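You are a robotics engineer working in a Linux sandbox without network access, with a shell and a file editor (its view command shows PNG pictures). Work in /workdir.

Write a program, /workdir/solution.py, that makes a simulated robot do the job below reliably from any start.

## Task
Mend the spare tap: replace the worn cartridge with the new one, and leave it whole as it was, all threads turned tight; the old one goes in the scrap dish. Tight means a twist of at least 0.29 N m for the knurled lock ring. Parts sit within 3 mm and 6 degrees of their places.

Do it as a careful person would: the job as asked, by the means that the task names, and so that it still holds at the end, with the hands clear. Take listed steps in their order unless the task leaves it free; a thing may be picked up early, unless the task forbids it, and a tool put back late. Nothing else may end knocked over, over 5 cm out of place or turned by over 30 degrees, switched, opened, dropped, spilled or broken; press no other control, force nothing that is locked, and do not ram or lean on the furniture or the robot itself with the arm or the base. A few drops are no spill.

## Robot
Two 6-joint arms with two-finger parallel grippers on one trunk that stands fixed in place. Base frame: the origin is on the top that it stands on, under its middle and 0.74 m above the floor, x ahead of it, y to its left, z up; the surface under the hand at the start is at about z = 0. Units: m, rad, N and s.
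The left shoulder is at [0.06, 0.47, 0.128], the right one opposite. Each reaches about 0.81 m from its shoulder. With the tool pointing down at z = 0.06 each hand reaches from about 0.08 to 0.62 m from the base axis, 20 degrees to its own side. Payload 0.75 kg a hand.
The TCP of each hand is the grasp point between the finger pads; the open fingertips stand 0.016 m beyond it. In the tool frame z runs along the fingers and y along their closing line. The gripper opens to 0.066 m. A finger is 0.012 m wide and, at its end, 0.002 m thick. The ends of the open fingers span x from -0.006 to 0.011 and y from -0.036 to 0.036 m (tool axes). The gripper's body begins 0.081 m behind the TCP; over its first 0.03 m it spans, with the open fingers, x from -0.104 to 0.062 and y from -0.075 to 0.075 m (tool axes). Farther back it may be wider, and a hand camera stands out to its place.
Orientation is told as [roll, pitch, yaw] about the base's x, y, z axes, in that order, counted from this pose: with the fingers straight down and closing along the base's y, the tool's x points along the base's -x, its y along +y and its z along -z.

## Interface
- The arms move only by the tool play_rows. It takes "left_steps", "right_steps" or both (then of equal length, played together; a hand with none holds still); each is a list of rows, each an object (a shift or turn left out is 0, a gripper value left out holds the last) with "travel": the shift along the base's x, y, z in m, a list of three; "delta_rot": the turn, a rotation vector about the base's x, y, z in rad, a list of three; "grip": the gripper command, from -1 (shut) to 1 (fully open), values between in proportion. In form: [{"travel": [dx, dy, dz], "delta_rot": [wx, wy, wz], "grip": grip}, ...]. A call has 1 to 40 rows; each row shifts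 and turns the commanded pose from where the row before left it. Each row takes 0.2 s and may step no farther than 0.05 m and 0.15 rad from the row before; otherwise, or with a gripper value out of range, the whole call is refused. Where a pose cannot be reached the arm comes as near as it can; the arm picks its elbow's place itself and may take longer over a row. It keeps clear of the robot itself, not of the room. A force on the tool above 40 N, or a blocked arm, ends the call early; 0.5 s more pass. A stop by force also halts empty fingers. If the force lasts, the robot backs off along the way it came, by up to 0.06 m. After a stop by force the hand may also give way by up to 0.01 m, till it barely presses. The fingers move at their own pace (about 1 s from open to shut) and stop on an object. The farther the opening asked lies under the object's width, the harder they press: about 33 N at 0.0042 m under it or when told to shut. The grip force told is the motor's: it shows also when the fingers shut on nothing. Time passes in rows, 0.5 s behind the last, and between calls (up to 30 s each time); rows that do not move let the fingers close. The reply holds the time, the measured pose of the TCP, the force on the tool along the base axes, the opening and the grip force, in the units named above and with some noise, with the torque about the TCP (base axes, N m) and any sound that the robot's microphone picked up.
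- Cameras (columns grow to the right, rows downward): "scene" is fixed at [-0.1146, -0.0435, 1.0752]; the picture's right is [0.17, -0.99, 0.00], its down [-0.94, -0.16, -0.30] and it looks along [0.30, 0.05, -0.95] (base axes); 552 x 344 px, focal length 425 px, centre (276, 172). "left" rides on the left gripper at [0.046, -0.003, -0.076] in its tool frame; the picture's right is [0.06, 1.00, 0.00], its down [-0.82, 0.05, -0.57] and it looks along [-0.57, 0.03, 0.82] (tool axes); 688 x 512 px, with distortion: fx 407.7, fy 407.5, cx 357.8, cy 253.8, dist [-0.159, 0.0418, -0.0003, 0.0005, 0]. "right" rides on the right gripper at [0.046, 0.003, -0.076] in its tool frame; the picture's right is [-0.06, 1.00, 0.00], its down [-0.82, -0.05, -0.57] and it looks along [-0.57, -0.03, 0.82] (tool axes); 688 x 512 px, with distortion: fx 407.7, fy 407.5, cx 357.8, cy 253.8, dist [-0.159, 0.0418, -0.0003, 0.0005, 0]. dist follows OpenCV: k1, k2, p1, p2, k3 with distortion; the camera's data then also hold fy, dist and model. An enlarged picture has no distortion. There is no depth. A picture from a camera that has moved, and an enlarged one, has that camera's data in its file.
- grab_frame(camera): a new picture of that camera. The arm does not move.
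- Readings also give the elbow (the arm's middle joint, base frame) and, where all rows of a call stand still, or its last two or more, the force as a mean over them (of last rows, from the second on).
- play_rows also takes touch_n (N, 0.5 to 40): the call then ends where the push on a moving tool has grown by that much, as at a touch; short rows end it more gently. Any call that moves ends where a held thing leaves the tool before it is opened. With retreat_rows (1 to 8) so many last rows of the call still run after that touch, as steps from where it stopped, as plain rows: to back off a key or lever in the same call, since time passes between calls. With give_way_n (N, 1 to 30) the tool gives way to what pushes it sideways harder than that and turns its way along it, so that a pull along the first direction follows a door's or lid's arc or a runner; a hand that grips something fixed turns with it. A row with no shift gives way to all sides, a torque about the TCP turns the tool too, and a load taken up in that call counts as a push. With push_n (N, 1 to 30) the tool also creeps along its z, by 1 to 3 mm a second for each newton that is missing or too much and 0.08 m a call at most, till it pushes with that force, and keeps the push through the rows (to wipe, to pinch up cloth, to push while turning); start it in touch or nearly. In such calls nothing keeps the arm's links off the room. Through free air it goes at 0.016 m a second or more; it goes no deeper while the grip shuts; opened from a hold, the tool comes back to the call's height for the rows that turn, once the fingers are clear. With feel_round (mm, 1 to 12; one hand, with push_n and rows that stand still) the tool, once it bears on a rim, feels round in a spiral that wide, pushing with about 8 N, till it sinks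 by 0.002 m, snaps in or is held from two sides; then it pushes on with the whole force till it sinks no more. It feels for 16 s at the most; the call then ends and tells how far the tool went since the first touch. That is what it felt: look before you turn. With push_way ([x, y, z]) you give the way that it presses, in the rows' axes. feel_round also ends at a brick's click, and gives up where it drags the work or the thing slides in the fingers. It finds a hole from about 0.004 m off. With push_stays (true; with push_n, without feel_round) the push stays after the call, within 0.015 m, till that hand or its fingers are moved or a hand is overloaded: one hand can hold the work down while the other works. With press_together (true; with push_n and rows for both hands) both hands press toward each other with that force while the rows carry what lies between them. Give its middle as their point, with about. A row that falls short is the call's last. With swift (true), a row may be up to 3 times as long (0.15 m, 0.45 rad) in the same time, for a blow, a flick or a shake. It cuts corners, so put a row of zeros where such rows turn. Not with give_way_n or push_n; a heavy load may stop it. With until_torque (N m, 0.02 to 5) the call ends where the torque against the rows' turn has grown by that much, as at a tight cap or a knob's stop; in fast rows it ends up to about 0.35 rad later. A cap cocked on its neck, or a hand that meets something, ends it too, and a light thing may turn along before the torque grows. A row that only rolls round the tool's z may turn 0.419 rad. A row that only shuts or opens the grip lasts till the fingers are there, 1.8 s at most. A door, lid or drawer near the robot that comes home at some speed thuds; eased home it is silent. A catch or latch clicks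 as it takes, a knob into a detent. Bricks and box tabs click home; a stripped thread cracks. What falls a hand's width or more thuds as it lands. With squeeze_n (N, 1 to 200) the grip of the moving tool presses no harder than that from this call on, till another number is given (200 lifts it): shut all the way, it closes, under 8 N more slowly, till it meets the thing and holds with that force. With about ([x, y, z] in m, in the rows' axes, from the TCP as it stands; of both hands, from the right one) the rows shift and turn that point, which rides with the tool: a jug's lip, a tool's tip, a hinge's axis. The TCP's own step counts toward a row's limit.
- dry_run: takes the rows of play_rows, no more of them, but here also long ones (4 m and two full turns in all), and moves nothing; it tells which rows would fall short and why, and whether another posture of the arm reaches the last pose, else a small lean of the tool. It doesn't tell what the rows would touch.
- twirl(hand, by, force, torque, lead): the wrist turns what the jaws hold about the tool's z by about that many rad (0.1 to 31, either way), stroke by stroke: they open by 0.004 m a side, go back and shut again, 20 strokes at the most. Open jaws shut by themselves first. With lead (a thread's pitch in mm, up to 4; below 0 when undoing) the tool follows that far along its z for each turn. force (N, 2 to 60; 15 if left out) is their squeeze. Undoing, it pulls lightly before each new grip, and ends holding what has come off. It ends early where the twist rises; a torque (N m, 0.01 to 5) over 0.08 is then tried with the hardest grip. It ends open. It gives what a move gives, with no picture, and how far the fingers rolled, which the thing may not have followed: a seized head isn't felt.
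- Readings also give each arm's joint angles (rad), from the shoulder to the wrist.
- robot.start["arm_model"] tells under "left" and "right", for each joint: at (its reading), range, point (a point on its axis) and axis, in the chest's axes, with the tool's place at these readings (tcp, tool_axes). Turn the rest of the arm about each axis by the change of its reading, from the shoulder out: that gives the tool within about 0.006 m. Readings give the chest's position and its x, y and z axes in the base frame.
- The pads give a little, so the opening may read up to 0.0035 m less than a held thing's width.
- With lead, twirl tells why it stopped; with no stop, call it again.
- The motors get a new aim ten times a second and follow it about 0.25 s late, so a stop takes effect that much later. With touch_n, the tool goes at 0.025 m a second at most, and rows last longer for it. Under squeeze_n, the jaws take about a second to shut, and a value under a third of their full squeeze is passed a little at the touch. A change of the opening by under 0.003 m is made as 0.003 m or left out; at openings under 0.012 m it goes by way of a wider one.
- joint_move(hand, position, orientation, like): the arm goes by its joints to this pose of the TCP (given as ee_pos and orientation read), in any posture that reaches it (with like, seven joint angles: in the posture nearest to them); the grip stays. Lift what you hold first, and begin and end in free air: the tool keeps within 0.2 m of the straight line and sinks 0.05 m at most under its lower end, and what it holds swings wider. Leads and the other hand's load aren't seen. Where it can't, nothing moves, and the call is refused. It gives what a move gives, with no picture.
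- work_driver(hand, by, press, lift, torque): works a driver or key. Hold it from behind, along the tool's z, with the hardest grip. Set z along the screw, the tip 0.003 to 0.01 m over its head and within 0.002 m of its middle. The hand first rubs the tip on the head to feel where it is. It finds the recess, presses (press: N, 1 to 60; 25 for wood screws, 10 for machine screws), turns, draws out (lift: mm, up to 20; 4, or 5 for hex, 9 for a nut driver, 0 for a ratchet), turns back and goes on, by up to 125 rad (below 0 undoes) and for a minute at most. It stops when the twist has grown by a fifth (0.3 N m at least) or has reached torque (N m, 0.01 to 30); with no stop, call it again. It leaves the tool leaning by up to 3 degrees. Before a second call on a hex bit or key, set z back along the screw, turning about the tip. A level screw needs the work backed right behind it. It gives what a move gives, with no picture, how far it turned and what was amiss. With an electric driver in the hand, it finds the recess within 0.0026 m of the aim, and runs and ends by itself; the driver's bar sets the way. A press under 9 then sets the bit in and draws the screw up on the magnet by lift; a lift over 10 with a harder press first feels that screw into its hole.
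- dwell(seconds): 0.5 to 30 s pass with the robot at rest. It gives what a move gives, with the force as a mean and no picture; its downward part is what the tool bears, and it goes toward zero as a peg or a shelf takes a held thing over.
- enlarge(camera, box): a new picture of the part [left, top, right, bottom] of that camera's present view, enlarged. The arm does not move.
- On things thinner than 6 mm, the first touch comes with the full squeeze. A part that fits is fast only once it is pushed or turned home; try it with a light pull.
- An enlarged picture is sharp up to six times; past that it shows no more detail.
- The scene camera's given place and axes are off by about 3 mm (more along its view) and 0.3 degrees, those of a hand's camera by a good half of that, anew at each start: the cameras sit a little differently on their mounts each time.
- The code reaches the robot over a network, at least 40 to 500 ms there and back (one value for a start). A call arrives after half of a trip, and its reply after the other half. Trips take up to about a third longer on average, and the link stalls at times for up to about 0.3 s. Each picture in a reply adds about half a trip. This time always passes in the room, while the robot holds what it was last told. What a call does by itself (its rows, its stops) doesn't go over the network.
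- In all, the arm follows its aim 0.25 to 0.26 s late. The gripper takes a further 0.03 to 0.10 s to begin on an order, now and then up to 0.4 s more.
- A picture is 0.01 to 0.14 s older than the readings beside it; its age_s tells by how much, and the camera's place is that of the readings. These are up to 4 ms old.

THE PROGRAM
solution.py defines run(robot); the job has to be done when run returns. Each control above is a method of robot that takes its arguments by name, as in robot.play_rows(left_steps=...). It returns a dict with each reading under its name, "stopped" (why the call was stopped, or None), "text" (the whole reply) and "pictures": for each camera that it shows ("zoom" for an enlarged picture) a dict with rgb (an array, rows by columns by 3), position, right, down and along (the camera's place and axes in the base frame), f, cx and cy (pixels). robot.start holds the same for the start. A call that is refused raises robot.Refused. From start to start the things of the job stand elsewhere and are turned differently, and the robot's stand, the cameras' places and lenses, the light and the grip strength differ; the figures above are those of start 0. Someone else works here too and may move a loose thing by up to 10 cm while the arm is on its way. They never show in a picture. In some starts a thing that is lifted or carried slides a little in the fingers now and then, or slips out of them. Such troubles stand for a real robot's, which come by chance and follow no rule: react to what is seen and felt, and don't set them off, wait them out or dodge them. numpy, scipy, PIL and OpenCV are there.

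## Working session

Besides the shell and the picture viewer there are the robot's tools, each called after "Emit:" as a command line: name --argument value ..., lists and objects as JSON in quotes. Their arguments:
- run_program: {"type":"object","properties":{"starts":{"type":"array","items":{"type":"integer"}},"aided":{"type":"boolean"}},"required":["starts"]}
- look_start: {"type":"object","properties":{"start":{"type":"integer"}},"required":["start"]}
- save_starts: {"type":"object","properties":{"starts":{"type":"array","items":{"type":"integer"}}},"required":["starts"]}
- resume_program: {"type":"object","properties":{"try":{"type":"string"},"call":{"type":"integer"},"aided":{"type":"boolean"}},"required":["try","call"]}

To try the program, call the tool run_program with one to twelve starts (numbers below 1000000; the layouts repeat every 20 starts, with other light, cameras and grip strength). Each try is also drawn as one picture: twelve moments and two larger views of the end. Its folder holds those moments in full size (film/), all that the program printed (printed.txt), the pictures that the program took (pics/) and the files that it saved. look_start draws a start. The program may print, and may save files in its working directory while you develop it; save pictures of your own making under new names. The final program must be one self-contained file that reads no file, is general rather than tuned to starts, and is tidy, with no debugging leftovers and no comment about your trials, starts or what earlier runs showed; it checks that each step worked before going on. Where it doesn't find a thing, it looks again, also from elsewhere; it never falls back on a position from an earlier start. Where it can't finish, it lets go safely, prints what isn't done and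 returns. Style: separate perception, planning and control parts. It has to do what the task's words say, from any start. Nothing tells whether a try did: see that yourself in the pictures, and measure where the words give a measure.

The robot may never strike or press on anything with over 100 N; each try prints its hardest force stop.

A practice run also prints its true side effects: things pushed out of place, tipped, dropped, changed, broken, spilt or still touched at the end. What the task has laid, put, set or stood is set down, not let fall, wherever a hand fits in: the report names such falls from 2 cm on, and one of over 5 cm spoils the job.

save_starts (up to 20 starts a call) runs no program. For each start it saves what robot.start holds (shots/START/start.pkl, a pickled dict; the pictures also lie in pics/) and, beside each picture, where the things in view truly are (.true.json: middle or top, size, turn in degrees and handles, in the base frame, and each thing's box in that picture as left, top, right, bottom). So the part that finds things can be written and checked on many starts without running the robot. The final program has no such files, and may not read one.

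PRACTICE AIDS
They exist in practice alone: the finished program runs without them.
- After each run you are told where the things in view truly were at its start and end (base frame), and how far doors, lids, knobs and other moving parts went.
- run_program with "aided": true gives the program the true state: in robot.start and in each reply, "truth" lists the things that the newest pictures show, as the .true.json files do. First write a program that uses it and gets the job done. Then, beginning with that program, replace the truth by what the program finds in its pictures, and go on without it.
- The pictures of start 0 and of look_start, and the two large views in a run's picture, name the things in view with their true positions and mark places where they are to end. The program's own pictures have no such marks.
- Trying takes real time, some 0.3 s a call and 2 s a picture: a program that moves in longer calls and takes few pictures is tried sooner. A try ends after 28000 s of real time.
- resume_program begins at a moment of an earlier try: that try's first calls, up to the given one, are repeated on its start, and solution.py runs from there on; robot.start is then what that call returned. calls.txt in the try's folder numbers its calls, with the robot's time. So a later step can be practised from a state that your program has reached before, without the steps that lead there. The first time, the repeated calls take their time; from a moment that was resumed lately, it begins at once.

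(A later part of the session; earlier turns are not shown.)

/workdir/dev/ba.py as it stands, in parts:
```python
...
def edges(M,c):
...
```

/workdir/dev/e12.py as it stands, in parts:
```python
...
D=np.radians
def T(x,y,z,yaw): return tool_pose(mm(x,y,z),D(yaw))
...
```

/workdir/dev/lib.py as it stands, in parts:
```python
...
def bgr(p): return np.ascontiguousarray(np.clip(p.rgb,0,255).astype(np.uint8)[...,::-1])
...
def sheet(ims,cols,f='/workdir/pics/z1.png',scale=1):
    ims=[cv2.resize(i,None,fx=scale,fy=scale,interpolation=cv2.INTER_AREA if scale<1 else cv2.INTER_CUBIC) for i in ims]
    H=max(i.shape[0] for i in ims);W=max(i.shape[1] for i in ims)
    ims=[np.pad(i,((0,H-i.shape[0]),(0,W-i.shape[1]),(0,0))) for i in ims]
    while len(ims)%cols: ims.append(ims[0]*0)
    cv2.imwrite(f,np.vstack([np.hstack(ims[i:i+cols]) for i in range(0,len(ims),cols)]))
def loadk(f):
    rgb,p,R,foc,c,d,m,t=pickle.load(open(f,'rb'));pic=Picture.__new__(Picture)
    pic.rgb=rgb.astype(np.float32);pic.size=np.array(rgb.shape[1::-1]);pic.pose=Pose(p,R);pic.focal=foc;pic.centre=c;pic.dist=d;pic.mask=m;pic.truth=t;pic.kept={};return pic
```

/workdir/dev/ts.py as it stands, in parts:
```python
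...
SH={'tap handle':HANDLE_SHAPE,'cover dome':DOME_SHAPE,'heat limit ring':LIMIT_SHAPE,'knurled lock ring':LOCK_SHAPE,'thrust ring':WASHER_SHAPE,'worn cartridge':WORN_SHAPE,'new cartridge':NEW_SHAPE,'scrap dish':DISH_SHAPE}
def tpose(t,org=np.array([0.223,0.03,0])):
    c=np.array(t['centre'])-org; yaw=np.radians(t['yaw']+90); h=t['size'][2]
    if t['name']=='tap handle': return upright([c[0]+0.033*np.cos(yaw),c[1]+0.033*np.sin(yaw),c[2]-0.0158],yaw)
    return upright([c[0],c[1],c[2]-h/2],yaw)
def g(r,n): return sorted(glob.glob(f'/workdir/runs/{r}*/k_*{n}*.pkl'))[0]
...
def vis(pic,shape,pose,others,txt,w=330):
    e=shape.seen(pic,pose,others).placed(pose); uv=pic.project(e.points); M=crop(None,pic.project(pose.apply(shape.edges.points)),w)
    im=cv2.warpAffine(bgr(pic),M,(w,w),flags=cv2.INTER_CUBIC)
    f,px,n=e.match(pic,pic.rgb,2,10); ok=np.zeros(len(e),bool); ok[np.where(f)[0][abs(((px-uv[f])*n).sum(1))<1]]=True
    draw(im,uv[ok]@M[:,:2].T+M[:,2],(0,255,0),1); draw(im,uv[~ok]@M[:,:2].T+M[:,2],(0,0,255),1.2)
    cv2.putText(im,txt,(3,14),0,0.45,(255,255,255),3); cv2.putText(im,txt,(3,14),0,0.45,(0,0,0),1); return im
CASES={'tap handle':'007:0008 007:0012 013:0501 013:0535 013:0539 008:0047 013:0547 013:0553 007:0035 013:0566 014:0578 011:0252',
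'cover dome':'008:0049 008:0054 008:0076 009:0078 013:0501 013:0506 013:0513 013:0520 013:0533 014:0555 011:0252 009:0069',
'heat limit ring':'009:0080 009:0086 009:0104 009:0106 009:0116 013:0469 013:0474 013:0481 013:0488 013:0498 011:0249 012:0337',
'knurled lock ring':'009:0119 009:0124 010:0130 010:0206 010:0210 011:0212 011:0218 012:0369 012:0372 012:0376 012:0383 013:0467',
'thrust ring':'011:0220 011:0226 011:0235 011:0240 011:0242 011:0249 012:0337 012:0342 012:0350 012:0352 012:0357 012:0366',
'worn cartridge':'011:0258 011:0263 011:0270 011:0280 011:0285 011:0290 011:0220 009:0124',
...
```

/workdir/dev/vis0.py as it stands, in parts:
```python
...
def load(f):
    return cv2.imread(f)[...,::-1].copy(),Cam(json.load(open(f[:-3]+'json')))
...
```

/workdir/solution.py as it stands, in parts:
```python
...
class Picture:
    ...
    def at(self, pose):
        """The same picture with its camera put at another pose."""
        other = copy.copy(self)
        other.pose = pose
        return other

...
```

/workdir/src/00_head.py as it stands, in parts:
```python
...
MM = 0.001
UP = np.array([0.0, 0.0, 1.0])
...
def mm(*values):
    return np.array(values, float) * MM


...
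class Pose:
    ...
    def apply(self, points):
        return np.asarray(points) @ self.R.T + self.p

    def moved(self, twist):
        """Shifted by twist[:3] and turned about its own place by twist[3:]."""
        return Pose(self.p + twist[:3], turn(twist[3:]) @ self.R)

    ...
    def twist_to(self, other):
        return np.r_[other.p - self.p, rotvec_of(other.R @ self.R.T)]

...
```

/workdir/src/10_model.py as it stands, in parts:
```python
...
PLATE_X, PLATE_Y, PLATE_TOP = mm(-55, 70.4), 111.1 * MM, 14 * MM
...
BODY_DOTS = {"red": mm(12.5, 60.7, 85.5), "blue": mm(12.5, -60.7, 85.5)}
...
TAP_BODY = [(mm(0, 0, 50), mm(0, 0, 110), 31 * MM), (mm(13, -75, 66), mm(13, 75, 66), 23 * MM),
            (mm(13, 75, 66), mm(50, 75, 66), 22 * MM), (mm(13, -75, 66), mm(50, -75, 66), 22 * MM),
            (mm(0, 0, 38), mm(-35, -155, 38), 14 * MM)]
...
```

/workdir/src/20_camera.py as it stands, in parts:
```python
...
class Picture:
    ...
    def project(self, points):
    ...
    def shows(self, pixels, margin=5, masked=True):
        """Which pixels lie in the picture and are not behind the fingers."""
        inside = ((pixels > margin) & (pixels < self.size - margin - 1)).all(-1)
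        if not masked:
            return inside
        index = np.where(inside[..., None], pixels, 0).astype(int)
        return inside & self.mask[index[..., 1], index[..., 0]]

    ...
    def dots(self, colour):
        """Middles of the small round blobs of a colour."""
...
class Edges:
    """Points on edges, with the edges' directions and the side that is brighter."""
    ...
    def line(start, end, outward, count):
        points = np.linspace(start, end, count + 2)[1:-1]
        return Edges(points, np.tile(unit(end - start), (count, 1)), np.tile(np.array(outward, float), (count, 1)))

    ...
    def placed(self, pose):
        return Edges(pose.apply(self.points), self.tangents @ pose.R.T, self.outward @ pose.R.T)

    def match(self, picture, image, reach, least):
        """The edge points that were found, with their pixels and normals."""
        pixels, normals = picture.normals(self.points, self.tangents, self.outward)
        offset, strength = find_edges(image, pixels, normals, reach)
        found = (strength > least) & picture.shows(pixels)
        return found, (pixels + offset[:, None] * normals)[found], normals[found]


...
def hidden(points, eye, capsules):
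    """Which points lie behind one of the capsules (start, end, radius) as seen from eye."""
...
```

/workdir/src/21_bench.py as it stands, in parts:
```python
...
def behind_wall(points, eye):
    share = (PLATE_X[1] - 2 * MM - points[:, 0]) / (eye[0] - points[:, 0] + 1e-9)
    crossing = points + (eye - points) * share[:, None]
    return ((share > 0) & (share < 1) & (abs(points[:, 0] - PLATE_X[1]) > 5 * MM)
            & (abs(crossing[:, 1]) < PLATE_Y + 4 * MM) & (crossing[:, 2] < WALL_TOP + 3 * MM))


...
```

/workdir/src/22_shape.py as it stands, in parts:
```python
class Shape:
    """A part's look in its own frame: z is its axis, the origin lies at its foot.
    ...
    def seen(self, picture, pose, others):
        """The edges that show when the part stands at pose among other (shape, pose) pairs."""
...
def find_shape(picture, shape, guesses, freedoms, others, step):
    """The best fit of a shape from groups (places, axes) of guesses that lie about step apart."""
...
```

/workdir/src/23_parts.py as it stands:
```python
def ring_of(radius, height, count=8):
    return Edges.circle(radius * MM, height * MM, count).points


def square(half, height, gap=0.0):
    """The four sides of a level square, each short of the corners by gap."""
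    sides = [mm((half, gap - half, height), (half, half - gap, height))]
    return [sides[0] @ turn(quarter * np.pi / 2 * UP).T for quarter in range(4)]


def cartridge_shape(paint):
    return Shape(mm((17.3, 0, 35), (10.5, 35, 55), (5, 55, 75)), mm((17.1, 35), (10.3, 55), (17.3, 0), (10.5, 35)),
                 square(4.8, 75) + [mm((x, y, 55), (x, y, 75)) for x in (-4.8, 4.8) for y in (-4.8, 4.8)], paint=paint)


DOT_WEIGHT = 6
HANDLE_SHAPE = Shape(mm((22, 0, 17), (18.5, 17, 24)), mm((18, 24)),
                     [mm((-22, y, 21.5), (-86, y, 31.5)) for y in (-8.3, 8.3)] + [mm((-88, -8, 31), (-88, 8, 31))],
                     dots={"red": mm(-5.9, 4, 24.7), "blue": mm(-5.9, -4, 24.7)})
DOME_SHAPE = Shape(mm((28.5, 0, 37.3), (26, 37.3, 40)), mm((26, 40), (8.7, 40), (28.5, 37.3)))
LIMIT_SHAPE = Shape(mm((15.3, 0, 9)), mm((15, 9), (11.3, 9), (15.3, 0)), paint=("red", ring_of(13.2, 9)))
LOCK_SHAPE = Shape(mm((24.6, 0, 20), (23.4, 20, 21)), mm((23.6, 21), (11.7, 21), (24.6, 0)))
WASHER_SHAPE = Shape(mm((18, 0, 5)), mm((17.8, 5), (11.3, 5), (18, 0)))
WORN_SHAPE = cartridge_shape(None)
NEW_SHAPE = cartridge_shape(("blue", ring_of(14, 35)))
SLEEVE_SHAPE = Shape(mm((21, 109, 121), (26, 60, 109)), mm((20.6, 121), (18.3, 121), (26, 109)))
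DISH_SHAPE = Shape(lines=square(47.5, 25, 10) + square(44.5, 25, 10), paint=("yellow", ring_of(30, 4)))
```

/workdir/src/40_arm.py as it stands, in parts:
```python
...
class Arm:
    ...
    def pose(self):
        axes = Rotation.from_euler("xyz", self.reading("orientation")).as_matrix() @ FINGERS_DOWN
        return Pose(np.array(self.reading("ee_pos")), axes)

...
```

View /workdir/pics/z1.png

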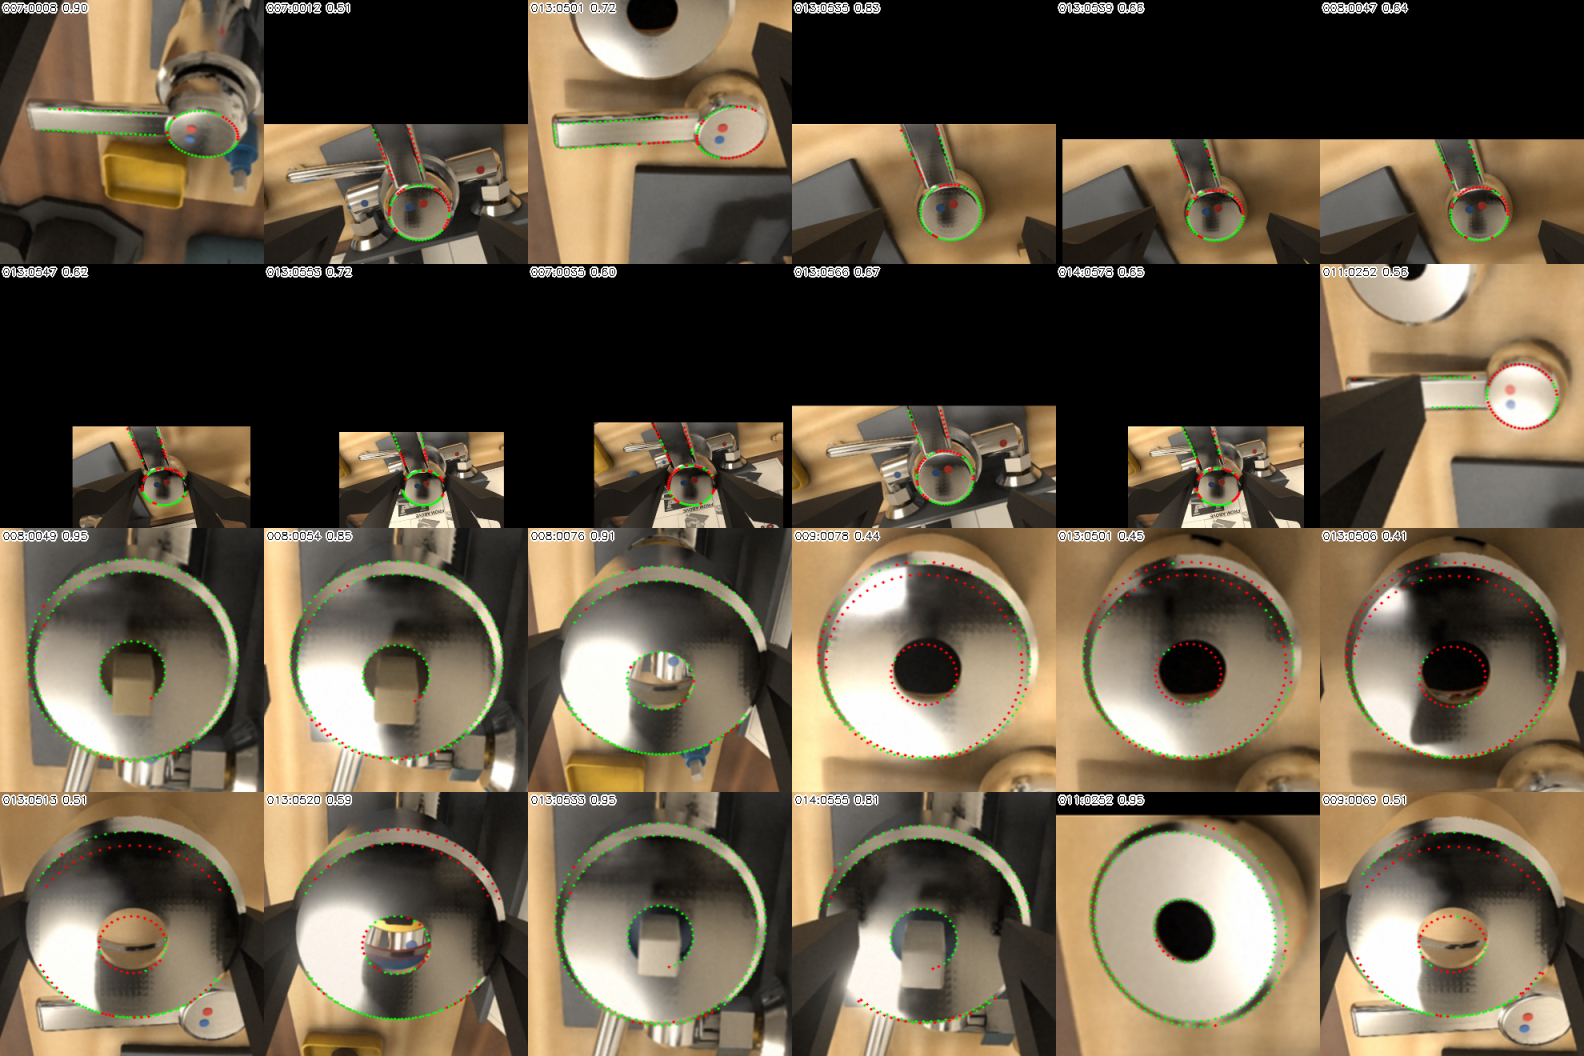

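```bash
cd /workdir/dev; cat > dims.py <<'E'
from ts import *
from scipy.optimize import least_squares
def mk(name,p):
    if name=='cover dome': return Shape(mm((p[2],0,p[3]),(p[0],p[3],40)),mm((p[0],40),(p[1],40),(p[2],p[3])))
    if name=='heat limit ring': return Shape(mm((p[2],0,9)),mm((p[0],9),(p[1],9),(p[2],p[3])))
    if name=='thrust ring': return Shape(mm((p[2],0,5)),mm((p[0],5),(p[1],5),(p[2],p[3])))
    if name=='knurled lock ring': return Shape(mm((p[2],0,19.5),(p[0],19.5,21)),mm((p[0],21),(p[1],21),(p[2],p[3])))
    if 'cartridge' in name: return Shape(mm((17.3,0,35),(10.5,35,55),(5,55,75)),mm((p[0],p[1]),(p[2],p[3]),(p[4],0),(p[5],35)),square(p[6],p[7])+[mm((x,y,55),(x,y,75)) for x in (-p[6],p[6]) for y in (-p[6],p[6])])
    if name=='tap handle': return Shape(mm((22,0,17),(17,17,23)),mm((p[0],p[1])),[mm((-22,y,p[3]),(-86,y,p[4])) for y in (-p[2],p[2])]+[mm((-p[5],-8,p[4]),(-p[5],8,p[4]))],dots={"red":mm(p[6],4,p[7]),"blue":mm(p[6],-4,p[7])})
    if name=='scrap dish': return Shape(lines=square(p[0],p[1],10)+square(p[2],p[3],10))
P0={'cover dome':[26.7,9,29.2,37.3],'heat limit ring':[15,11.3,15.4,0],'thrust ring':[17.8,11.3,18,0],'knurled lock ring':[23.8,11.7,24.7,0],'worn cartridge':[17.2,35,10.3,55,17.3,10.5,4.8,75],'new cartridge':[17.2,35,10.3,55,17.3,10.5,4.8,75],'tap handle':[18.2,24,8.3,21.5,31.5,88,-5.9,24.7],'scrap dish':[47.5,25,44.5,25]}
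for name in P0:
    if not any(a in name for a in sys.argv[1:]): continue
    p=np.array(P0[name],float); p0=p.copy(); D=[]
    for c in CASES[name].split():
        pic=loadk(g(*c.split(':'))); t=tpose(pic.truth[name])
        others=[(SH[k],tpose(v)) for k,v in pic.truth.items() if k in ('worn cartridge','new cartridge','thrust ring') and k!=name and (k!='thrust ring' or '0220' in c or '0366' in c)]
        D.append((c,pic,t,others))
    fr=np.diag([0.003,0.003,0.0008,0.008,0.008,0.03]); rng=np.random.default_rng(0)
    for it in range(4):
        sh=mk(name,p); M=[]; ims=[]
        for c,pic,t,others in D:
            G=np.array([[x,y,0] for x in np.arange(-6,6.1,1) for y in np.arange(-6,6.1,1)])*MM+t.p
            s=find_shape(pic,sh,[(G,np.tile(t.R,(len(G),1,1)))],fr,others,1*MM)
            if s.pose is None: continue
            idx=np.arange(len(sh.edges)); e=sh.seen(pic,s.pose,others); idx=np.array([np.argmin(np.linalg.norm(sh.edges.points-q,axis=1)) for q in e.points])
            f,px,n=e.placed(s.pose).match(pic,pic.rgb,3,10)
            dd=[(k,pic.dots(k)[np.linalg.norm(pic.dots(k)-pic.project(s.pose.apply(v)),axis=1).argmin()]) for k,v in sh.dots.items() if len(pic.dots(k))]
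            M.append((pic,t,idx[f],px,n,t.twist_to(s.pose)/np.diag(fr),dd))
            if it==3: print('  ',c,'%.2f'%s.share,s.inliers,t.twist_to(s.pose)[:3]*1000,np.degrees(t.twist_to(s.pose)[3:])); ims.append(vis(pic,sh,s.pose,others,f'{c} {s.share:.2f}'))
        base=sh.edges.points; J=[]
        import copy as cp
        for i in range(len(p)):
            for h in (1e-4,-1e-4):
                q=p.copy(); q[i]+=h; b=mk(name,q).edges.points
                if len(b)==len(base): J.append((b-base)/h); break
            else: J.append(base*0)
        J=np.array(J)
        def res(x):
            dp=x[:len(p)]; pts=base+np.tensordot(dp,J,1); r=[(p+dp-p0)/1.5]; dots=mk(name,p+dp).dots
            for k,(pic,t,idx,px,n,_,dd) in enumerate(M):
                u=x[len(p)+6*k:][:6]; po=t.moved(u@fr); e=((pic.project(po.apply(pts[idx]))-px)*n).sum(1)
                r+=[np.sign(e)*np.sqrt(np.log1p(e*e))*0.5,u]+[np.clip(pic.project(po.apply(dots[c]))-v,-3,3)*2 for c,v in dd]
            return np.concatenate(r)
        x=least_squares(res,np.r_[0*p,np.concatenate([m[5] for m in M])],max_nfev=8).x; p=p+x[:len(p)]
        print(name,p)
    sheet(ims,4,f='/workdir/pics/z_%s.png'%name.split()[0])
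E
python dims.py dome ring cartridge handle dish
```

```text
cover dome [27.01  9.02 29.59 37.13]
cover dome [27.01  9.02 29.59 37.15]
cover dome [27.01  9.02 29.59 37.15]
   008:0049 0.95 176 [ 0.16  1.43 -0.45] [-0.14 -0.04 -0.  ]
   008:0054 0.85 158 [ 0.14  1.32 -0.24] [-0.1  -0.01  0.  ]
   008:0076 0.92 134 [0.44 0.71 0.78] [-0.1   0.14 -0.  ]
   009:0078 0.84 162 [ 0.69  3.05 -0.19] [-0.05  0.18 -0.  ]
   013:0501 0.86 166 [1.88 2.43 0.81] [0.01 0.48 0.01]
   013:0506 0.85 163 [1.88 2.62 1.07] [-0.22  0.58  0.  ]
   013:0513 0.91 133 [2.04 3.1  1.37] [-0.06  0.52 -0.  ]
   013:0520 0.90 131 [ 2.49  0.49 -0.02] [ 0.08  0.34 -0.  ]
   013:0533 0.96 178 [ 2.47 -0.08 -0.35] [-0.16  0.28  0.01]
   014:0555 0.83 111 [ 2.42  0.02 -0.77] [0.11 0.05 0.  ]
   011:0252 0.97 179 [-0.78  3.19 -1.22] [-0.03  0.14  0.04]
   009:0069 0.90 130 [0.57 2.53 0.3 ] [-0.5   0.06 -0.  ]
cover dome [27.01  9.02 29.59 37.15]
heat limit ring [15.74 11.66 16.    0.15]
heat limit ring [15.86 11.74 16.13  0.21]
heat limit ring [15.88 11.75 16.13  0.24]
   009:0080 0.85 83 [0.22 1.95 1.47] [-0.24  0.13  0.  ]
   009:0086 0.82 78 [0.29 1.78 1.42] [-0.16  0.16  0.  ]
   009:0104 0.80 70 [0.8  0.94 1.07] [ 0.33  0.02 -0.  ]
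   009:0106 0.81 71 [0.04 2.34 0.86] [ 0.16  0.02 -0.  ]
   009:0116 0.77 86 [0.89 2.63 0.28] [ 0.22  0.17 -0.  ]
   013:0469 0.83 94 [ 2.01 -0.26 -1.93] [ 0.34  0.13 -0.  ]
   013:0474 0.82 92 [ 2.06 -0.2  -1.97] [0.31 0.1  0.  ]
   013:0481 0.74 67 [ 2.27 -0.98 -1.44] [ 0.39 -0.05 -0.  ]
   013:0488 0.74 67 [ 2.83 -1.33  1.  ] [ 0.13 -0.31  0.  ]
   013:0498 0.76 71 [ 2.28 -0.73  1.19] [-0.21  0.18  0.  ]
   011:0249 0.96 111 [ 0.97  2.08 -0.84] [ 0.3 -0.   0. ]
   012:0337 0.93 108 [ 1.15  1.92 -1.18] [ 0.32  0.09 -0.  ]
heat limit ring [15.87 11.75 16.12  0.24]
thrust ring [18.45 11.77 18.57 -0.01]
thrust ring [18.48 11.81 18.6   0.1 ]
thrust ring [18.48 11.81 18.6   0.11]
   011:0220 0.80 80 [0.47 1.08 0.91] [-0.19  0.09  0.  ]
   011:0226 0.84 81 [0.5  1.22 1.05] [-0.24  0.05 -0.  ]
   011:0235 0.89 63 [0.83 1.43 0.23] [-0.01 -0.06  0.  ]
   011:0240 0.88 86 [0.5  0.76 0.81] [ 0.51 -0.02  0.  ]
   011:0242 0.81 79 [0.61 3.2  0.48] [ 0.38  0.13 -0.  ]
   011:0249 0.81 98 [ 0.65  1.4  -1.08] [ 0.38  0.05 -0.  ]
   012:0337 0.80 97 [ 0.86  1.17 -1.57] [ 0.24  0.07 -0.  ]
   012:0342 0.84 102 [ 0.86  1.13 -1.42] [0.41 0.11 0.  ]
   012:0350 0.84 85 [ 0.86  1.23 -0.59] [0.31 0.32 0.  ]
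   012:0352 0.84 84 [ 0.53 -0.28  0.34] [0.44 0.22 0.  ]
   012:0357 0.86 83 [ 0.49 -0.46  0.81] [0.18 0.04 0.  ]
   012:0366 0.77 76 [0.52 0.47 1.15] [-0.17  0.04 -0.  ]
thrust ring [18.48 11.82 18.6   0.1 ]
knurled lock ring [24.87 11.27 25.94 -0.57]
knurled lock ring [24.86 11.2  26.02 -0.39]
knurled lock ring [24.85 11.19 26.01 -0.37]
   009:0119 0.84 100 [0.51 0.96 0.22] [ 0.37 -0.28 -0.  ]
   009:0124 0.88 100 [0.55 0.91 0.69] [ 0.44 -0.38 -0.  ]
   010:0130 0.79 89 [0.93 0.85 0.57] [0.66 0.01 0.01]
   010:0206 0.88 98 [0.71 0.53 0.5 ] [ 0.33 -0.14 -0.  ]
   010:0210 0.86 97 [0.84 0.73 0.21] [-0.03 -0.04 -0.  ]
   011:0212 0.88 98 [0.27 0.96 0.28] [-0.35  0.02 -0.  ]
   011:0218 0.88 119 [ 0.74 -0.82 -0.54] [-0.16  0.17  0.  ]
   012:0369 0.89 120 [ 0.62 -0.87 -1.09] [-0.1  0.4 -0. ]
   012:0372 0.87 118 [ 0.95 -1.05 -0.37] [-0.12  0.51 -0.  ]
   012:0376 0.95 108 [ 1.04 -0.7   0.  ] [ 0.09  0.9  -0.  ]
   012:0383 0.87 98 [ 1.9  -0.1  -0.15] [-0.23  0.53  0.  ]
   013:0467 0.84 98 [1.7  0.44 0.04] [ 0.35 -0.12 -0.  ]
knurled lock ring [24.85 11.19 26.01 -0.37]
worn cartridge [17.61 34.51 10.58 54.74 17.74 10.64  4.98 75.15]
worn cartridge [17.68 34.05 10.62 54.4  17.87 10.64  5.01 75.01]
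worn cartridge [17.68 34.03 10.61 54.47 17.98 10.67  5.01 75.12]
   011:0258 0.76 123 [0.58 0.63 0.15] [ 0.14  0.05 -0.27]
   011:0263 0.74 117 [0.6  1.05 0.33] [ 0.38  0.06 -0.63]
   011:0270 0.66 61 [ 0.39  0.65 -0.45] [-0.22  0.07 -0.22]
   011:0280 0.66 58 [ 0.7   1.13 -0.76] [-0.74  0.38  0.26]
   011:0285 0.78 71 [-0.43 -2.52  0.75] [-0.2   0.15 -0.09]
   011:0290 0.80 131 [ 0.42 -2.25 -0.56] [ 0.33 -0.06 -0.23]
   011:0220 0.66 77 [ 0.69  0.63 -0.11] [-0.35  0.02  0.17]
   009:0124 0.41 64 [0.36 0.88 0.05] [0.14 0.   0.16]
worn cartridge [17.67 34.05 10.61 54.5  18.03 10.66  5.01 75.15]
new cartridge [17.4  34.34 10.52 54.34 17.4  10.65  4.97 74.44]
new cartridge [17.44 34.11 10.55 54.21 17.48 10.69  5.   74.32]
new cartridge [17.44 34.1  10.55 54.25 17.49 10.7   5.   74.36]
   011:0292 0.85 133 [ 0.36 -1.23 -0.23] [ 0.18  0.45 -0.1 ]
   011:0297 0.89 134 [ 0.37 -1.09 -0.85] [ 0.1   0.6  -0.53]
   012:0305 0.85 74 [ 0.48 -0.97 -0.51] [0.27 0.49 0.02]
   012:0308 0.74 62 [1.96 0.33 0.46] [-0.99  0.52  0.12]
   012:0313 0.73 61 [1.81 0.56 0.39] [-0.74  0.43  0.09]
   012:0331 0.80 121 [0.7  1.03 1.  ] [ 0.11  0.17 -1.24]
   012:0366 0.69 68 [ 0.93 -0.43  0.49] [-0.44 -0.13  0.5 ]
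   009:0124 0.87 125 [ 0.76 -0.92 -0.6 ] [-0.38 -0.15 -0.89]
new cartridge [17.45 34.09 10.56 54.25 17.5  10.7   5.   74.36]
tap handle [18.22 23.68  8.12 21.56 31.67 87.97 -6.03 24.73]
tap handle [18.24 23.51  8.02 21.52 31.84 87.97 -6.16 24.8 ]
tap handle [18.27 23.2   7.93 21.57 31.76 88.15 -6.39 24.93]
   007:0008 0.77 96 [2.43 0.06 0.02] [-0.07  0.05 -0.87]
   007:0012 0.77 78 [0.37 0.36 0.71] [ 0.1  -0.42  0.69]
   013:0501 0.76 93 [ 2.82  1.79 -0.48] [0.46 0.19 0.41]
   013:0535 0.87 88 [ 2.75  0.73 -1.16] [0.23 0.17 0.52]
   013:0539 0.74 73 [ 2.95  0.78 -1.54] [0.28 0.12 0.45]
   008:0047 0.78 76 [ 1.19  2.59 -0.99] [ 0.35 -0.04  0.77]
   013:0547 0.74 69 [ 2.57  1.15 -0.4 ] [0.71 0.19 0.57]
   013:0553 0.78 69 [ 2.39 -1.24 -0.02] [-0.21  0.04  0.19]
   007:0035 0.71 65 [ 0.95 -0.45  0.33] [-0.5  -0.3  -0.49]
   013:0566 0.76 72 [ 2.67 -0.86  0.71] [ 0.02 -0.3   0.95]
   014:0578 0.77 68 [1.78 0.18 0.85] [-0.18  0.03  1.1 ]
   011:0252 0.69 68 [ 1.1   3.91 -0.39] [0.16 0.04 0.14]
tap handle [18.3  22.99  7.88 21.62 31.59 88.29 -6.55 25.04]
scrap dish [47.67 24.9  45.34 24.62]
scrap dish [47.66 24.97 45.44 24.46]
scrap dish [47.63 25.09 45.48 24.31]
   011:0285 0.98 108 [-0.13 -3.99 -0.25] [ 0.09 -0.01 -0.12]
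   011:0290 0.98 171 [ 0.11 -2.21 -0.24] [-0.11  0.07 -0.16]
   011:0292 0.95 69 [ 0.3  -1.73  0.12] [-0.01 -0.    0.25]
   009:0124 0.93 216 [-0.   -0.59 -0.35] [-0.16 -0.4  -0.09]
   011:0252 0.91 165 [0.95 1.72 0.51] [-0.74 -0.19 -0.13]
   012:0366 0.92 197 [ 0.15 -0.88 -0.01] [0.78 0.21 0.16]
scrap dish [47.58 25.22 45.5  24.2 ]
```

```bash
cd /workdir; python - <<'E'
s=open('/workdir/src/23_parts.py').read()
a=s.index('def cartridge_shape')
s=s[:a]+'''def cartridge_shape(paint):
    return Shape(mm((17.5, 0, 34.2), (10.6, 34.2, 54.4), (5, 54.4, 74.7)),
                 mm((17.5, 34.2), (10.6, 54.4), (17.5, 0), (10.7, 35)),
                 square(5, 74.7) + [mm((x, y, 55), (x, y, 74.7)) for x in (-5, 5) for y in (-5, 5)], paint=paint)


DOT_WEIGHT = 6
HANDLE_SHAPE = Shape(mm((22, 0, 17), (17, 17, 23)), mm((18.3, 23.3)),
                     [mm((-22, y, 21.6), (-86, y, 31.6)) for y in (-8, 8)] + [mm((-88.2, -8, 31.6), (-88.2, 8, 31.6))],
                     dots={"red": mm(-6.2, 4, 24.8), "blue": mm(-6.2, -4, 24.8)})
DOME_SHAPE = Shape(mm((29.6, 0, 37.1), (27, 37.1, 40)), mm((27, 40), (9, 40), (29.6, 37.1)))
LIMIT_SHAPE = Shape(mm((16, 0, 9)), mm((15.85, 9), (11.75, 9), (16.1, 0.2)), paint=("red", ring_of(13.8, 9)))
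LOCK_SHAPE = Shape(mm((26, 0, 19.5), (24.85, 19.5, 21)), mm((24.85, 21), (11.2, 21), (26, -0.3)))
WASHER_SHAPE = Shape(mm((18.5, 0, 5)), mm((18.5, 5), (11.8, 5), (18.6, 0)))
WORN_SHAPE = cartridge_shape(None)
NEW_SHAPE = cartridge_shape(("blue", ring_of(14, 35)))
SLEEVE_SHAPE = Shape(mm((21, 109, 121), (26, 60, 109)), mm((20.6, 121), (18.3, 121), (26, 109)))
DISH_SHAPE = Shape(lines=square(47.6, 25, 10) + square(45.5, 24.4, 10), paint=("yellow", ring_of(30, 4)))


'''
open('/workdir/src/23_parts.py','w').write(s)
E
cd dev; cat > ba2.py <<'E'
from ts import *
from scipy.optimize import least_squares
# joint fit of cameras to parts (truth) and bench edge classes with free offsets
def classes(eye):
    P=lambda *a:mm(*a); out={}
    fr=eye[0]<PLATE_X[0]
    out['front_lo' if fr else 'front_hi']=Edges.line(P(-55,-111,9 if fr else 14),P(-55,111,9 if fr else 14),(-1,0,0),40),(1,0,0)
    out['walltop']=Edges.line(P(70.4,-111,108.1),P(70.4,111,108.1),(1,0,0),30),(1,0,0)
    for s in (1,-1):
        o=s*eye[1]>PLATE_Y; z,x=(9,70.4) if o else (14,66.2)
        out[f'side{s}{"o" if o else "i"}']=Edges.line(P(-55,s*111.1,z),P(50,s*111.1,z),(0,s,0),24),(0,s,0)
        out[f'vert{s}{"o" if o else "i"}']=Edges.line(P(x,s*111.1,20),P(x,s*111.1,108),(o,s*(not o),0),12),((1,0,0) if o else (0,s,0))
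        out[f'Bend{s}']=Edges.line(P(-115,s*335,9),P(85,s*335,9),(0,-s,0),30),(0,s,0)
    out['Bx-']=Edges.line(P(-115,-335,9),P(-115,335,9),(1,0,0),90),(1,0,0)
    out['Bx+']=Edges.line(P(85,-335,9),P(85,335,9),(-1,0,0),90),(1,0,0)
    return out
fs=[f for r in ('007','008','009','010','011','012') for f in sorted(glob.glob(f'/workdir/runs/{r}*/k_*.pkl')) if '_s_' not in f]
M=[]; names={}
for f in fs:
    pic=loadk(f); eye=pic.pose.p; allp={k:tpose(v) for k,v in pic.truth.items() if k in SH and 'centre' in v}
    parts=[]
    for k,t in allp.items():
        if t.p[2]>0.02 and (np.linalg.norm(t.p[:2])>0.01 or t.p[2]>0.15 or k!='tap handle') : continue
        if k=='tap handle': continue
        others=[(SH[j],v) for j,v in allp.items() if j!=k]
        G=np.array([[x,y,0] for x in np.arange(-5,5.1,1) for y in np.arange(-5,5.1,1)])*MM+t.p
        s=find_shape(pic,SH[k],[(G,np.tile(t.R,(len(G),1,1)))],np.diag([0.003,0.003,0.0015,0.008,0.008,0.03]),others,MM)
        if s.share>0.7 and s.inliers>50:
            e=SH[k].seen(pic,s.pose,others); fo,px,n=e.placed(s.pose).match(pic,pic.rgb,2,10)
            parts.append((k,tuple(np.round(t.p*1000)),t.apply(e.points[fo])[::3],px[::3],n[::3]))
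    obs=[(t.p+0.01*UP,t.p+0.03*UP,0.03) for k,t in allp.items() if k!='scrap dish']+TAP_BODY
    E=[]; img=pic.rgb[...,0].copy()
    for c,(e,d) in classes(eye).items():
        e=e[pic.shows(pic.project(e.points))]
        if len(e): e=e[~(hidden(e.points,eye,obs)|behind_wall(e.points,eye))]
        if len(e)<3: continue
        fo,px,n=e.match(pic,img,4,12)
        if fo.sum()>=3: E.append((c,e.points[fo],px,n,np.array(d,float))); names.setdefault(c,len(names))
    dots=[]
    for c,v in BODY_DOTS.items():
        u=pic.project(v); m=np.linalg.norm(pic.dots(c)-u,axis=1)
        if len(m) and m.min()<4: dots.append((c,v,pic.dots(c)[m.argmin()]))
    if sum(len(e[1]) for e in E)>25: M.append((f,pic,parts,E,dots))
pickle.dump(([(f,p.pose,pa,E,d) for f,p,pa,E,d in M],names),open('ba2.pkl','wb')); print(len(M),names)
E
time python ba2.py
cat > ba3.py <<'E'
from ts import *
from scipy.optimize import least_squares
from scipy.sparse import lil_matrix
M,names=pickle.load(open('ba2.pkl','rb')); pics=[loadk(m[0]) for m in M]
keys={}
for m in M:
    for p in m[2]: keys.setdefault(p[:2],len(keys))
n=len(names); G=n+6+2*len(keys)+1
def rob(e): return np.sign(e)*np.sqrt(np.log1p((e/0.5)**2))
def one(i,g_,u):
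    f,pose,parts,E,dots=M[i]; cam=pics[i].at(pose.moved(u*[1e-3,1e-3,1e-3,0.002,0.002,0.002])); r=[u/10]
    for k,t,P,px,nn in parts:
        o=g_[n+6+2*keys[k,t]:][:2]; r.append(rob(((cam.project(P+[o[0]*MM,o[1]*MM,0])-px)*nn).sum(1)))
    for c,P,px,nn,d in E:
        r.append(rob(((cam.project(P+d*g_[names[c]]*MM+UP*MM*g_[-1]*(c=='walltop'))-px)*nn).sum(1)))
    for c,v,px in dots: r.append(3*rob(cam.project(v+g_[n+3*(c=='red'):][:3]*MM)-px))
    return np.concatenate(r)
g_=np.zeros(G); U=np.zeros((len(M),6)); prior=np.r_[np.ones(n+6)/2,np.ones(2*len(keys))/0.15,0.5]
for it in range(12):
    A=np.diag(prior**2); b=-prior**2*g_; back=[]; cost=0
    for i in range(len(M)):
        r=one(i,g_,U[i]); cost+=r@r
        Ju=np.array([(one(i,g_,U[i]+1e-3*e)-r)/1e-3 for e in np.eye(6)]).T
        Jg=np.zeros((len(r),G))
        for j in [names[e[0]] for e in M[i][3]]+list(range(n,n+6))+[n+6+2*keys[p[:2]]+k for p in M[i][2] for k in (0,1)]+[G-1]:
            e=np.zeros(G); e[j]=1e-3; Jg[:,j]=(one(i,g_+e,U[i])-r)/1e-3
        H=np.linalg.inv(Ju.T@Ju+0.3*np.eye(6)); W=Jg.T@Ju
        A+=Jg.T@Jg-W@H@W.T; b+=-Jg.T@r+W@H@Ju.T@r; back.append((H,W,Ju.T@r))
    d=np.linalg.solve(A,b)*0.6; g_+=d
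    for i,(H,W,jr) in enumerate(back): U[i]+=-H@(0.6*jr+W.T@d)
    print(it,cost)
C=np.sqrt(np.diag(np.linalg.inv(A)))
for c,j in names.items(): print(c,'%.2f +- %.2f'%(g_[j],C[j]))
print('dots blue,red',g_[n:n+6],'wall z',g_[-1])
for k,j in keys.items(): print(k,g_[n+6+2*j:][:2])
for i in range(0,len(M),3): print(os.path.basename(M[i][0]),U[i,:3],U[i,3:]*0.115)
E
time python ba3.py
```

```text
64 {'front_hi': 0, 'walltop': 1, 'Bend1': 2, 'side-1o': 3, 'vert-1o': 4, 'Bx-': 5, 'Bx+': 6, 'vert1i': 7, 'side1o': 8, 'vert1o': 9, 'vert-1i': 10, 'Bend-1': 11, 'side1i': 12, 'side-1i': 13, 'front_lo': 14}
0 10583.215019140107
1 6948.148004532575
2 5992.95193018664
3 5640.152141930041
4 5447.344962345853
5 5351.87348936606
6 5302.042761851847
7 5273.148519392686
8 5254.532132588872
9 5242.029720985772
10 5234.267836652745
11 5228.845380064401
front_hi -0.67 +- 0.06
walltop 0.68 +- 0.20
Bend1 1.29 +- 0.08
side-1o -1.49 +- 0.10
vert-1o -0.72 +- 0.21
Bx- -0.17 +- 0.06
Bx+ -0.13 +- 0.06
vert1i -0.97 +- 0.16
side1o -1.73 +- 0.13
vert1o -1.37 +- 0.10
vert-1i 0.20 +- 0.20
Bend-1 -0.06 +- 0.13
side1i -0.20 +- 0.13
side-1i 0.12 +- 0.13
front_lo -0.49 +- 0.08
dots blue,red [-0.06  0.58  1.17 -0.37 -0.97  1.98] wall z -0.3528205684616863
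('new cartridge', (np.float64(45.0), np.float64(-185.0), np.float64(10.0))) [ 0.47 -0.18]
('scrap dish', (np.float64(-55.0), np.float64(-275.0), np.float64(9.0))) [-0.21 -0.36]
('cover dome', (np.float64(-56.0), np.float64(227.0), np.float64(9.0))) [0.19 0.61]
('heat limit ring', (np.float64(44.0), np.float64(213.0), np.float64(18.0))) [0.38 0.16]
('knurled lock ring', (np.float64(-55.0), np.float64(300.0), np.float64(10.0))) [0.11 0.55]
('thrust ring', (np.float64(45.0), np.float64(283.0), np.float64(19.0))) [ 0.2  -0.29]
('cover dome', (np.float64(-55.0), np.float64(227.0), np.float64(9.0))) [-0.69  0.49]
('worn cartridge', (np.float64(-55.0), np.float64(-272.0), np.float64(13.0))) [ 0.05 -0.6 ]
k_0004_g.pkl [1.48 2.17 0.35] [-0.09  0.32 -0.02]
k_0012_hover.pkl [ 0.98 -0.21 -0.41] [-0.02  0.15 -0.03]
k_0031_pulled.pkl [ 1.32 -0.53  0.31] [ 0.09  0.39 -0.17]
k_0049_hover.pkl [ 0.58 -1.2   0.91] [0.17 0.13 0.01]
k_0072_pulled.pkl [ 0.62 -0.78  0.44] [ 0.1   0.14 -0.05]
k_0078_parked.pkl [-1.11 -2.79  0.02] [ 0.13 -0.27 -0.02]
k_0098_shut.pkl [-0.33 -0.61  0.89] [ 0.17 -0.1  -0.05]
k_0119_hover.pkl [ 0.36 -0.85  0.9 ] [ 0.16  0.07 -0.02]
k_0145_turned.pkl [-1.18 -0.53  0.79] [-0.12 -0.36 -0.11]
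k_0167_back.pkl [1.08 0.88 1.72] [ 0.14  0.12 -0.12]
k_0199_off.pkl [-1.3  -2.13  1.24] [ 0.02 -0.4  -0.1 ]
k_0212_park.pkl [-2.05  0.87  1.23] [ 0.2  -0.95 -0.09]
k_0226_hover.pkl [-0.11 -0.77  0.88] [ 0.14 -0.06 -0.08]
k_0249_parked.pkl [-0.89 -1.    0.03] [-0.43 -0.32 -0.18]
k_0258_hover.pkl [-0.25  0.69  1.34] [-0.26 -0.07  0.05]
k_0280_up.pkl [ 0.21 -3.05  0.68] [ 0.23  0.06 -0.12]
k_0292_new.pkl [-0.66  1.17  0.38] [ 0.03 -0.13 -0.02]
k_0308_hover.pkl [-1.11 -0.31  1.68] [-0.06 -0.25 -0.08]
k_0335_g.pkl [-1.39  0.26  1.78] [-0.21 -0.43  0.09]
k_0357_hover.pkl [0.29 4.22 0.48] [-0.21  0.02 -0.11]
k_0372_lock.pkl [-2.71  1.67 -0.34] [-0.19 -0.95  0.08]
k_0383_hover.pkl [-1.66  0.15  1.61] [ 0.24 -0.45 -0.12]
real	0m9.633s
user	0m8.787s
sys	0m0.944s

real	0m4.015s
user	0m6.608s
sys	0m0.052s
```

```bash
cd /workdir/dev; python - <<'E'
from ts import *
ims=[]
for r,n,box in (('013','0501',(190,300,400,440)),('013','0481',(230,340,440,480)),('011','0290',(200,300,410,440)),('011','0292',(180,140,390,280)),('013','0535',(20,130,230,270)),('012','0366',(230,100,440,240))):
    im=bgr(loadk(g(r,n))); ims.append(cv2.resize(im[box[1]:box[3],box[0]:box[2]],None,fx=3,fy=3,interpolation=cv2.INTER_CUBIC))
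sheet(ims,2)
E
```

```text
(no output)
```

View /workdir/pics/z1.png

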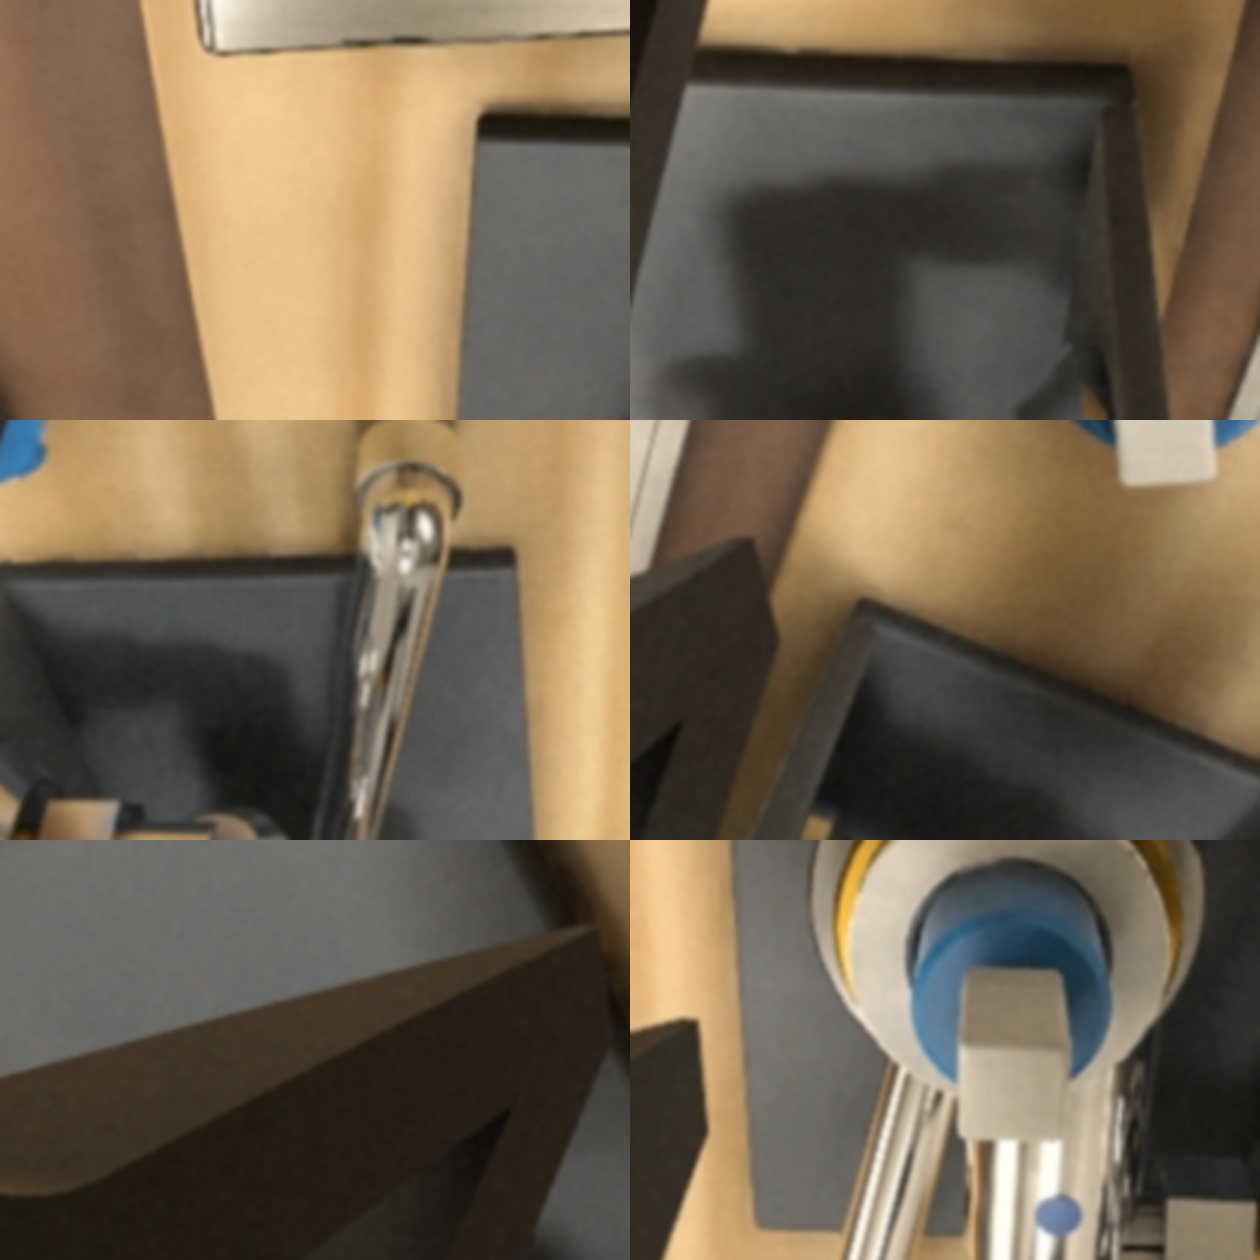

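```bash
cd /workdir/dev; sed -i "s/if t.p\[2\]>0.02 and .*/if t.p[2]>0.02 and not (np.linalg.norm(t.p[:2])<0.0005 and abs(t.p[2]-{'cover dome':0.109,'knurled lock ring':0.113}.get(k,9))<0.0007 and ('008_' in f or '009_' in f) and pic.truth[k]['yaw']==-90): continue/" ba2.py; python ba2.py; cat > ba4.py <<'E'
from ts import *
M,names=pickle.load(open('ba2.pkl','rb')); pics=[loadk(m[0]) for m in M]
keys={}
for m in M:
    for p in m[2]: keys.setdefault(p[:2],len(keys))
NM='x0 Y top inset back front wtop wY dx dy dz bx0 bx1 bY s1x s1y s2x s2y'.split(); P0=np.array([-55,110,16,0,70,65,109,110,12.5,60.5,86,-115,85,335,0,-0.3,-0.3,-0.6])
n=len(NM); G=n+2*len(keys)
def rob(e): return np.sign(e)*np.sqrt(np.log1p((e/0.5)**2))
def place(c,P,p,st):
    P=P.copy()/MM; s=-1 if '-1' in c else 1
    if c=='front_hi': P[:,0]=p['x0'];P[:,2]=p['top']
    elif c=='front_lo': P[:,0]=p['x0']+p['inset']
    elif c=='walltop': P[:,0]=p['back'];P[:,2]=p['wtop']
    elif c.startswith('side'):
        if c[-1]=='o': P[:,1]=s*(p['Y']-p['inset'])
        else: P[:,1]=s*p['Y'];P[:,2]=p['top']
    elif c.startswith('vert'): P[:,1]=s*p['wY'];P[:,0]=p['back'] if c[-1]=='o' else p['front']
    elif c.startswith('Bend'): P[:,1]=s*p['bY']
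    elif c=='Bx-': P[:,0]=p['bx0']
    elif c=='Bx+': P[:,0]=p['bx1']
    return (P+st*(c[0]!='B'))*MM
def one(i,g_,u):
    f,pose,parts,E,dots=M[i]; cam=pics[i].at(pose.moved(u*[1e-3,1e-3,1e-3,0.002,0.002,0.002])); r=[u/10]; p=dict(zip(NM,P0+g_[:n]))
    call=int(os.path.basename(f)[2:6]); st=np.array([0,0,0] if call<133 else [p['s1x'],p['s1y'],0] if call<170 else [p['s2x'],p['s2y'],0])
    for k,t,P,px,nn in parts:
        o=g_[n+2*keys[k,t]:][:2]*(t[2]<50); r.append(rob(((cam.project(P+[o[0]*MM,o[1]*MM,0])-px)*nn).sum(1)))
    for c,P,px,nn,d in E:
        r.append(rob(((cam.project(place(c,P,p,st))-px)*nn).sum(1)))
    for c,v,px in dots: r.append(3*rob(cam.project((np.array([p['dx'],p['dy']*np.sign(v[1]),p['dz']])+st)*MM)-px))
    return np.concatenate(r)
g_=np.zeros(G); U=np.zeros((len(M),6)); prior=np.r_[np.ones(n)/2,np.ones(2*len(keys))/0.15]
for it in range(20):
    A=np.diag(prior**2); b=-prior**2*g_; back=[]; cost=0
    for i in range(len(M)):
        r=one(i,g_,U[i]); cost+=r@r
        Ju=np.array([(one(i,g_,U[i]+1e-3*e)-r)/1e-3 for e in np.eye(6)]).T
        Jg=np.zeros((len(r),G))
        for j in list(range(n))+[n+2*keys[p[:2]]+k for p in M[i][2] for k in (0,1)]:
            e=np.zeros(G); e[j]=1e-3; Jg[:,j]=(one(i,g_+e,U[i])-r)/1e-3
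        H=np.linalg.inv(Ju.T@Ju+0.3*np.eye(6)); W=Jg.T@Ju
        A+=Jg.T@Jg-W@H@W.T; b+=-Jg.T@r+W@H@Ju.T@r; back.append((H,W,Ju.T@r))
    d=np.linalg.solve(A,b)*0.6; g_+=d
    for i,(H,W,jr) in enumerate(back): U[i]+=-H@(0.6*jr+W.T@d)
print(it,cost)
C=np.sqrt(np.diag(np.linalg.inv(A)))
for j,c in enumerate(NM): print(c,'%.2f +- %.2f'%(P0[j]+g_[j],C[j]))
for k,j in keys.items(): print(k[0],np.array(k[1]),g_[n+2*j:][:2])
E
time python ba4.py
```

```text
64 {'front_hi': 0, 'walltop': 1, 'Bend1': 2, 'side-1o': 3, 'vert-1o': 4, 'Bx-': 5, 'Bx+': 6, 'vert1i': 7, 'side1o': 8, 'vert1o': 9, 'vert-1i': 10, 'Bend-1': 11, 'side1i': 12, 'side-1i': 13, 'front_lo': 14}
19 5346.29749231431
x0 -55.19 +- 0.05
Y 109.55 +- 0.09
top 16.37 +- 0.12
inset 0.00 +- 0.06
back 70.01 +- 0.08
front 64.63 +- 0.08
wtop 108.64 +- 0.15
wY 109.07 +- 0.12
dx 12.00 +- 0.04
dy 59.95 +- 0.04
dz 86.85 +- 0.06
bx0 -115.14 +- 0.05
bx1 84.75 +- 0.05
bY 335.97 +- 0.07
s1x -0.16 +- 0.11
s1y -0.27 +- 2.00
s2x -0.17 +- 0.04
s2y -0.61 +- 0.07
new cartridge [  45. -185.   10.] [ 0.13 -0.51]
cover dome [  0.   0. 109.] [0. 0.]
scrap dish [ -55. -275.    9.] [-0.38 -0.72]
cover dome [-56. 227.   9.] [0.12 0.39]
knurled lock ring [  0.   0. 112.] [0. 0.]
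heat limit ring [ 44. 213.  18.] [0.38 0.02]
knurled lock ring [-55. 300.  10.] [0.02 0.31]
thrust ring [ 45. 283.  19.] [ 0.2 -0.4]
cover dome [-55. 227.   9.] [-0.78  0.31]
worn cartridge [ -55. -272.   13.] [-0.17 -0.89]
real	0m8.094s
user	0m13.279s
sys	0m0.084s
```

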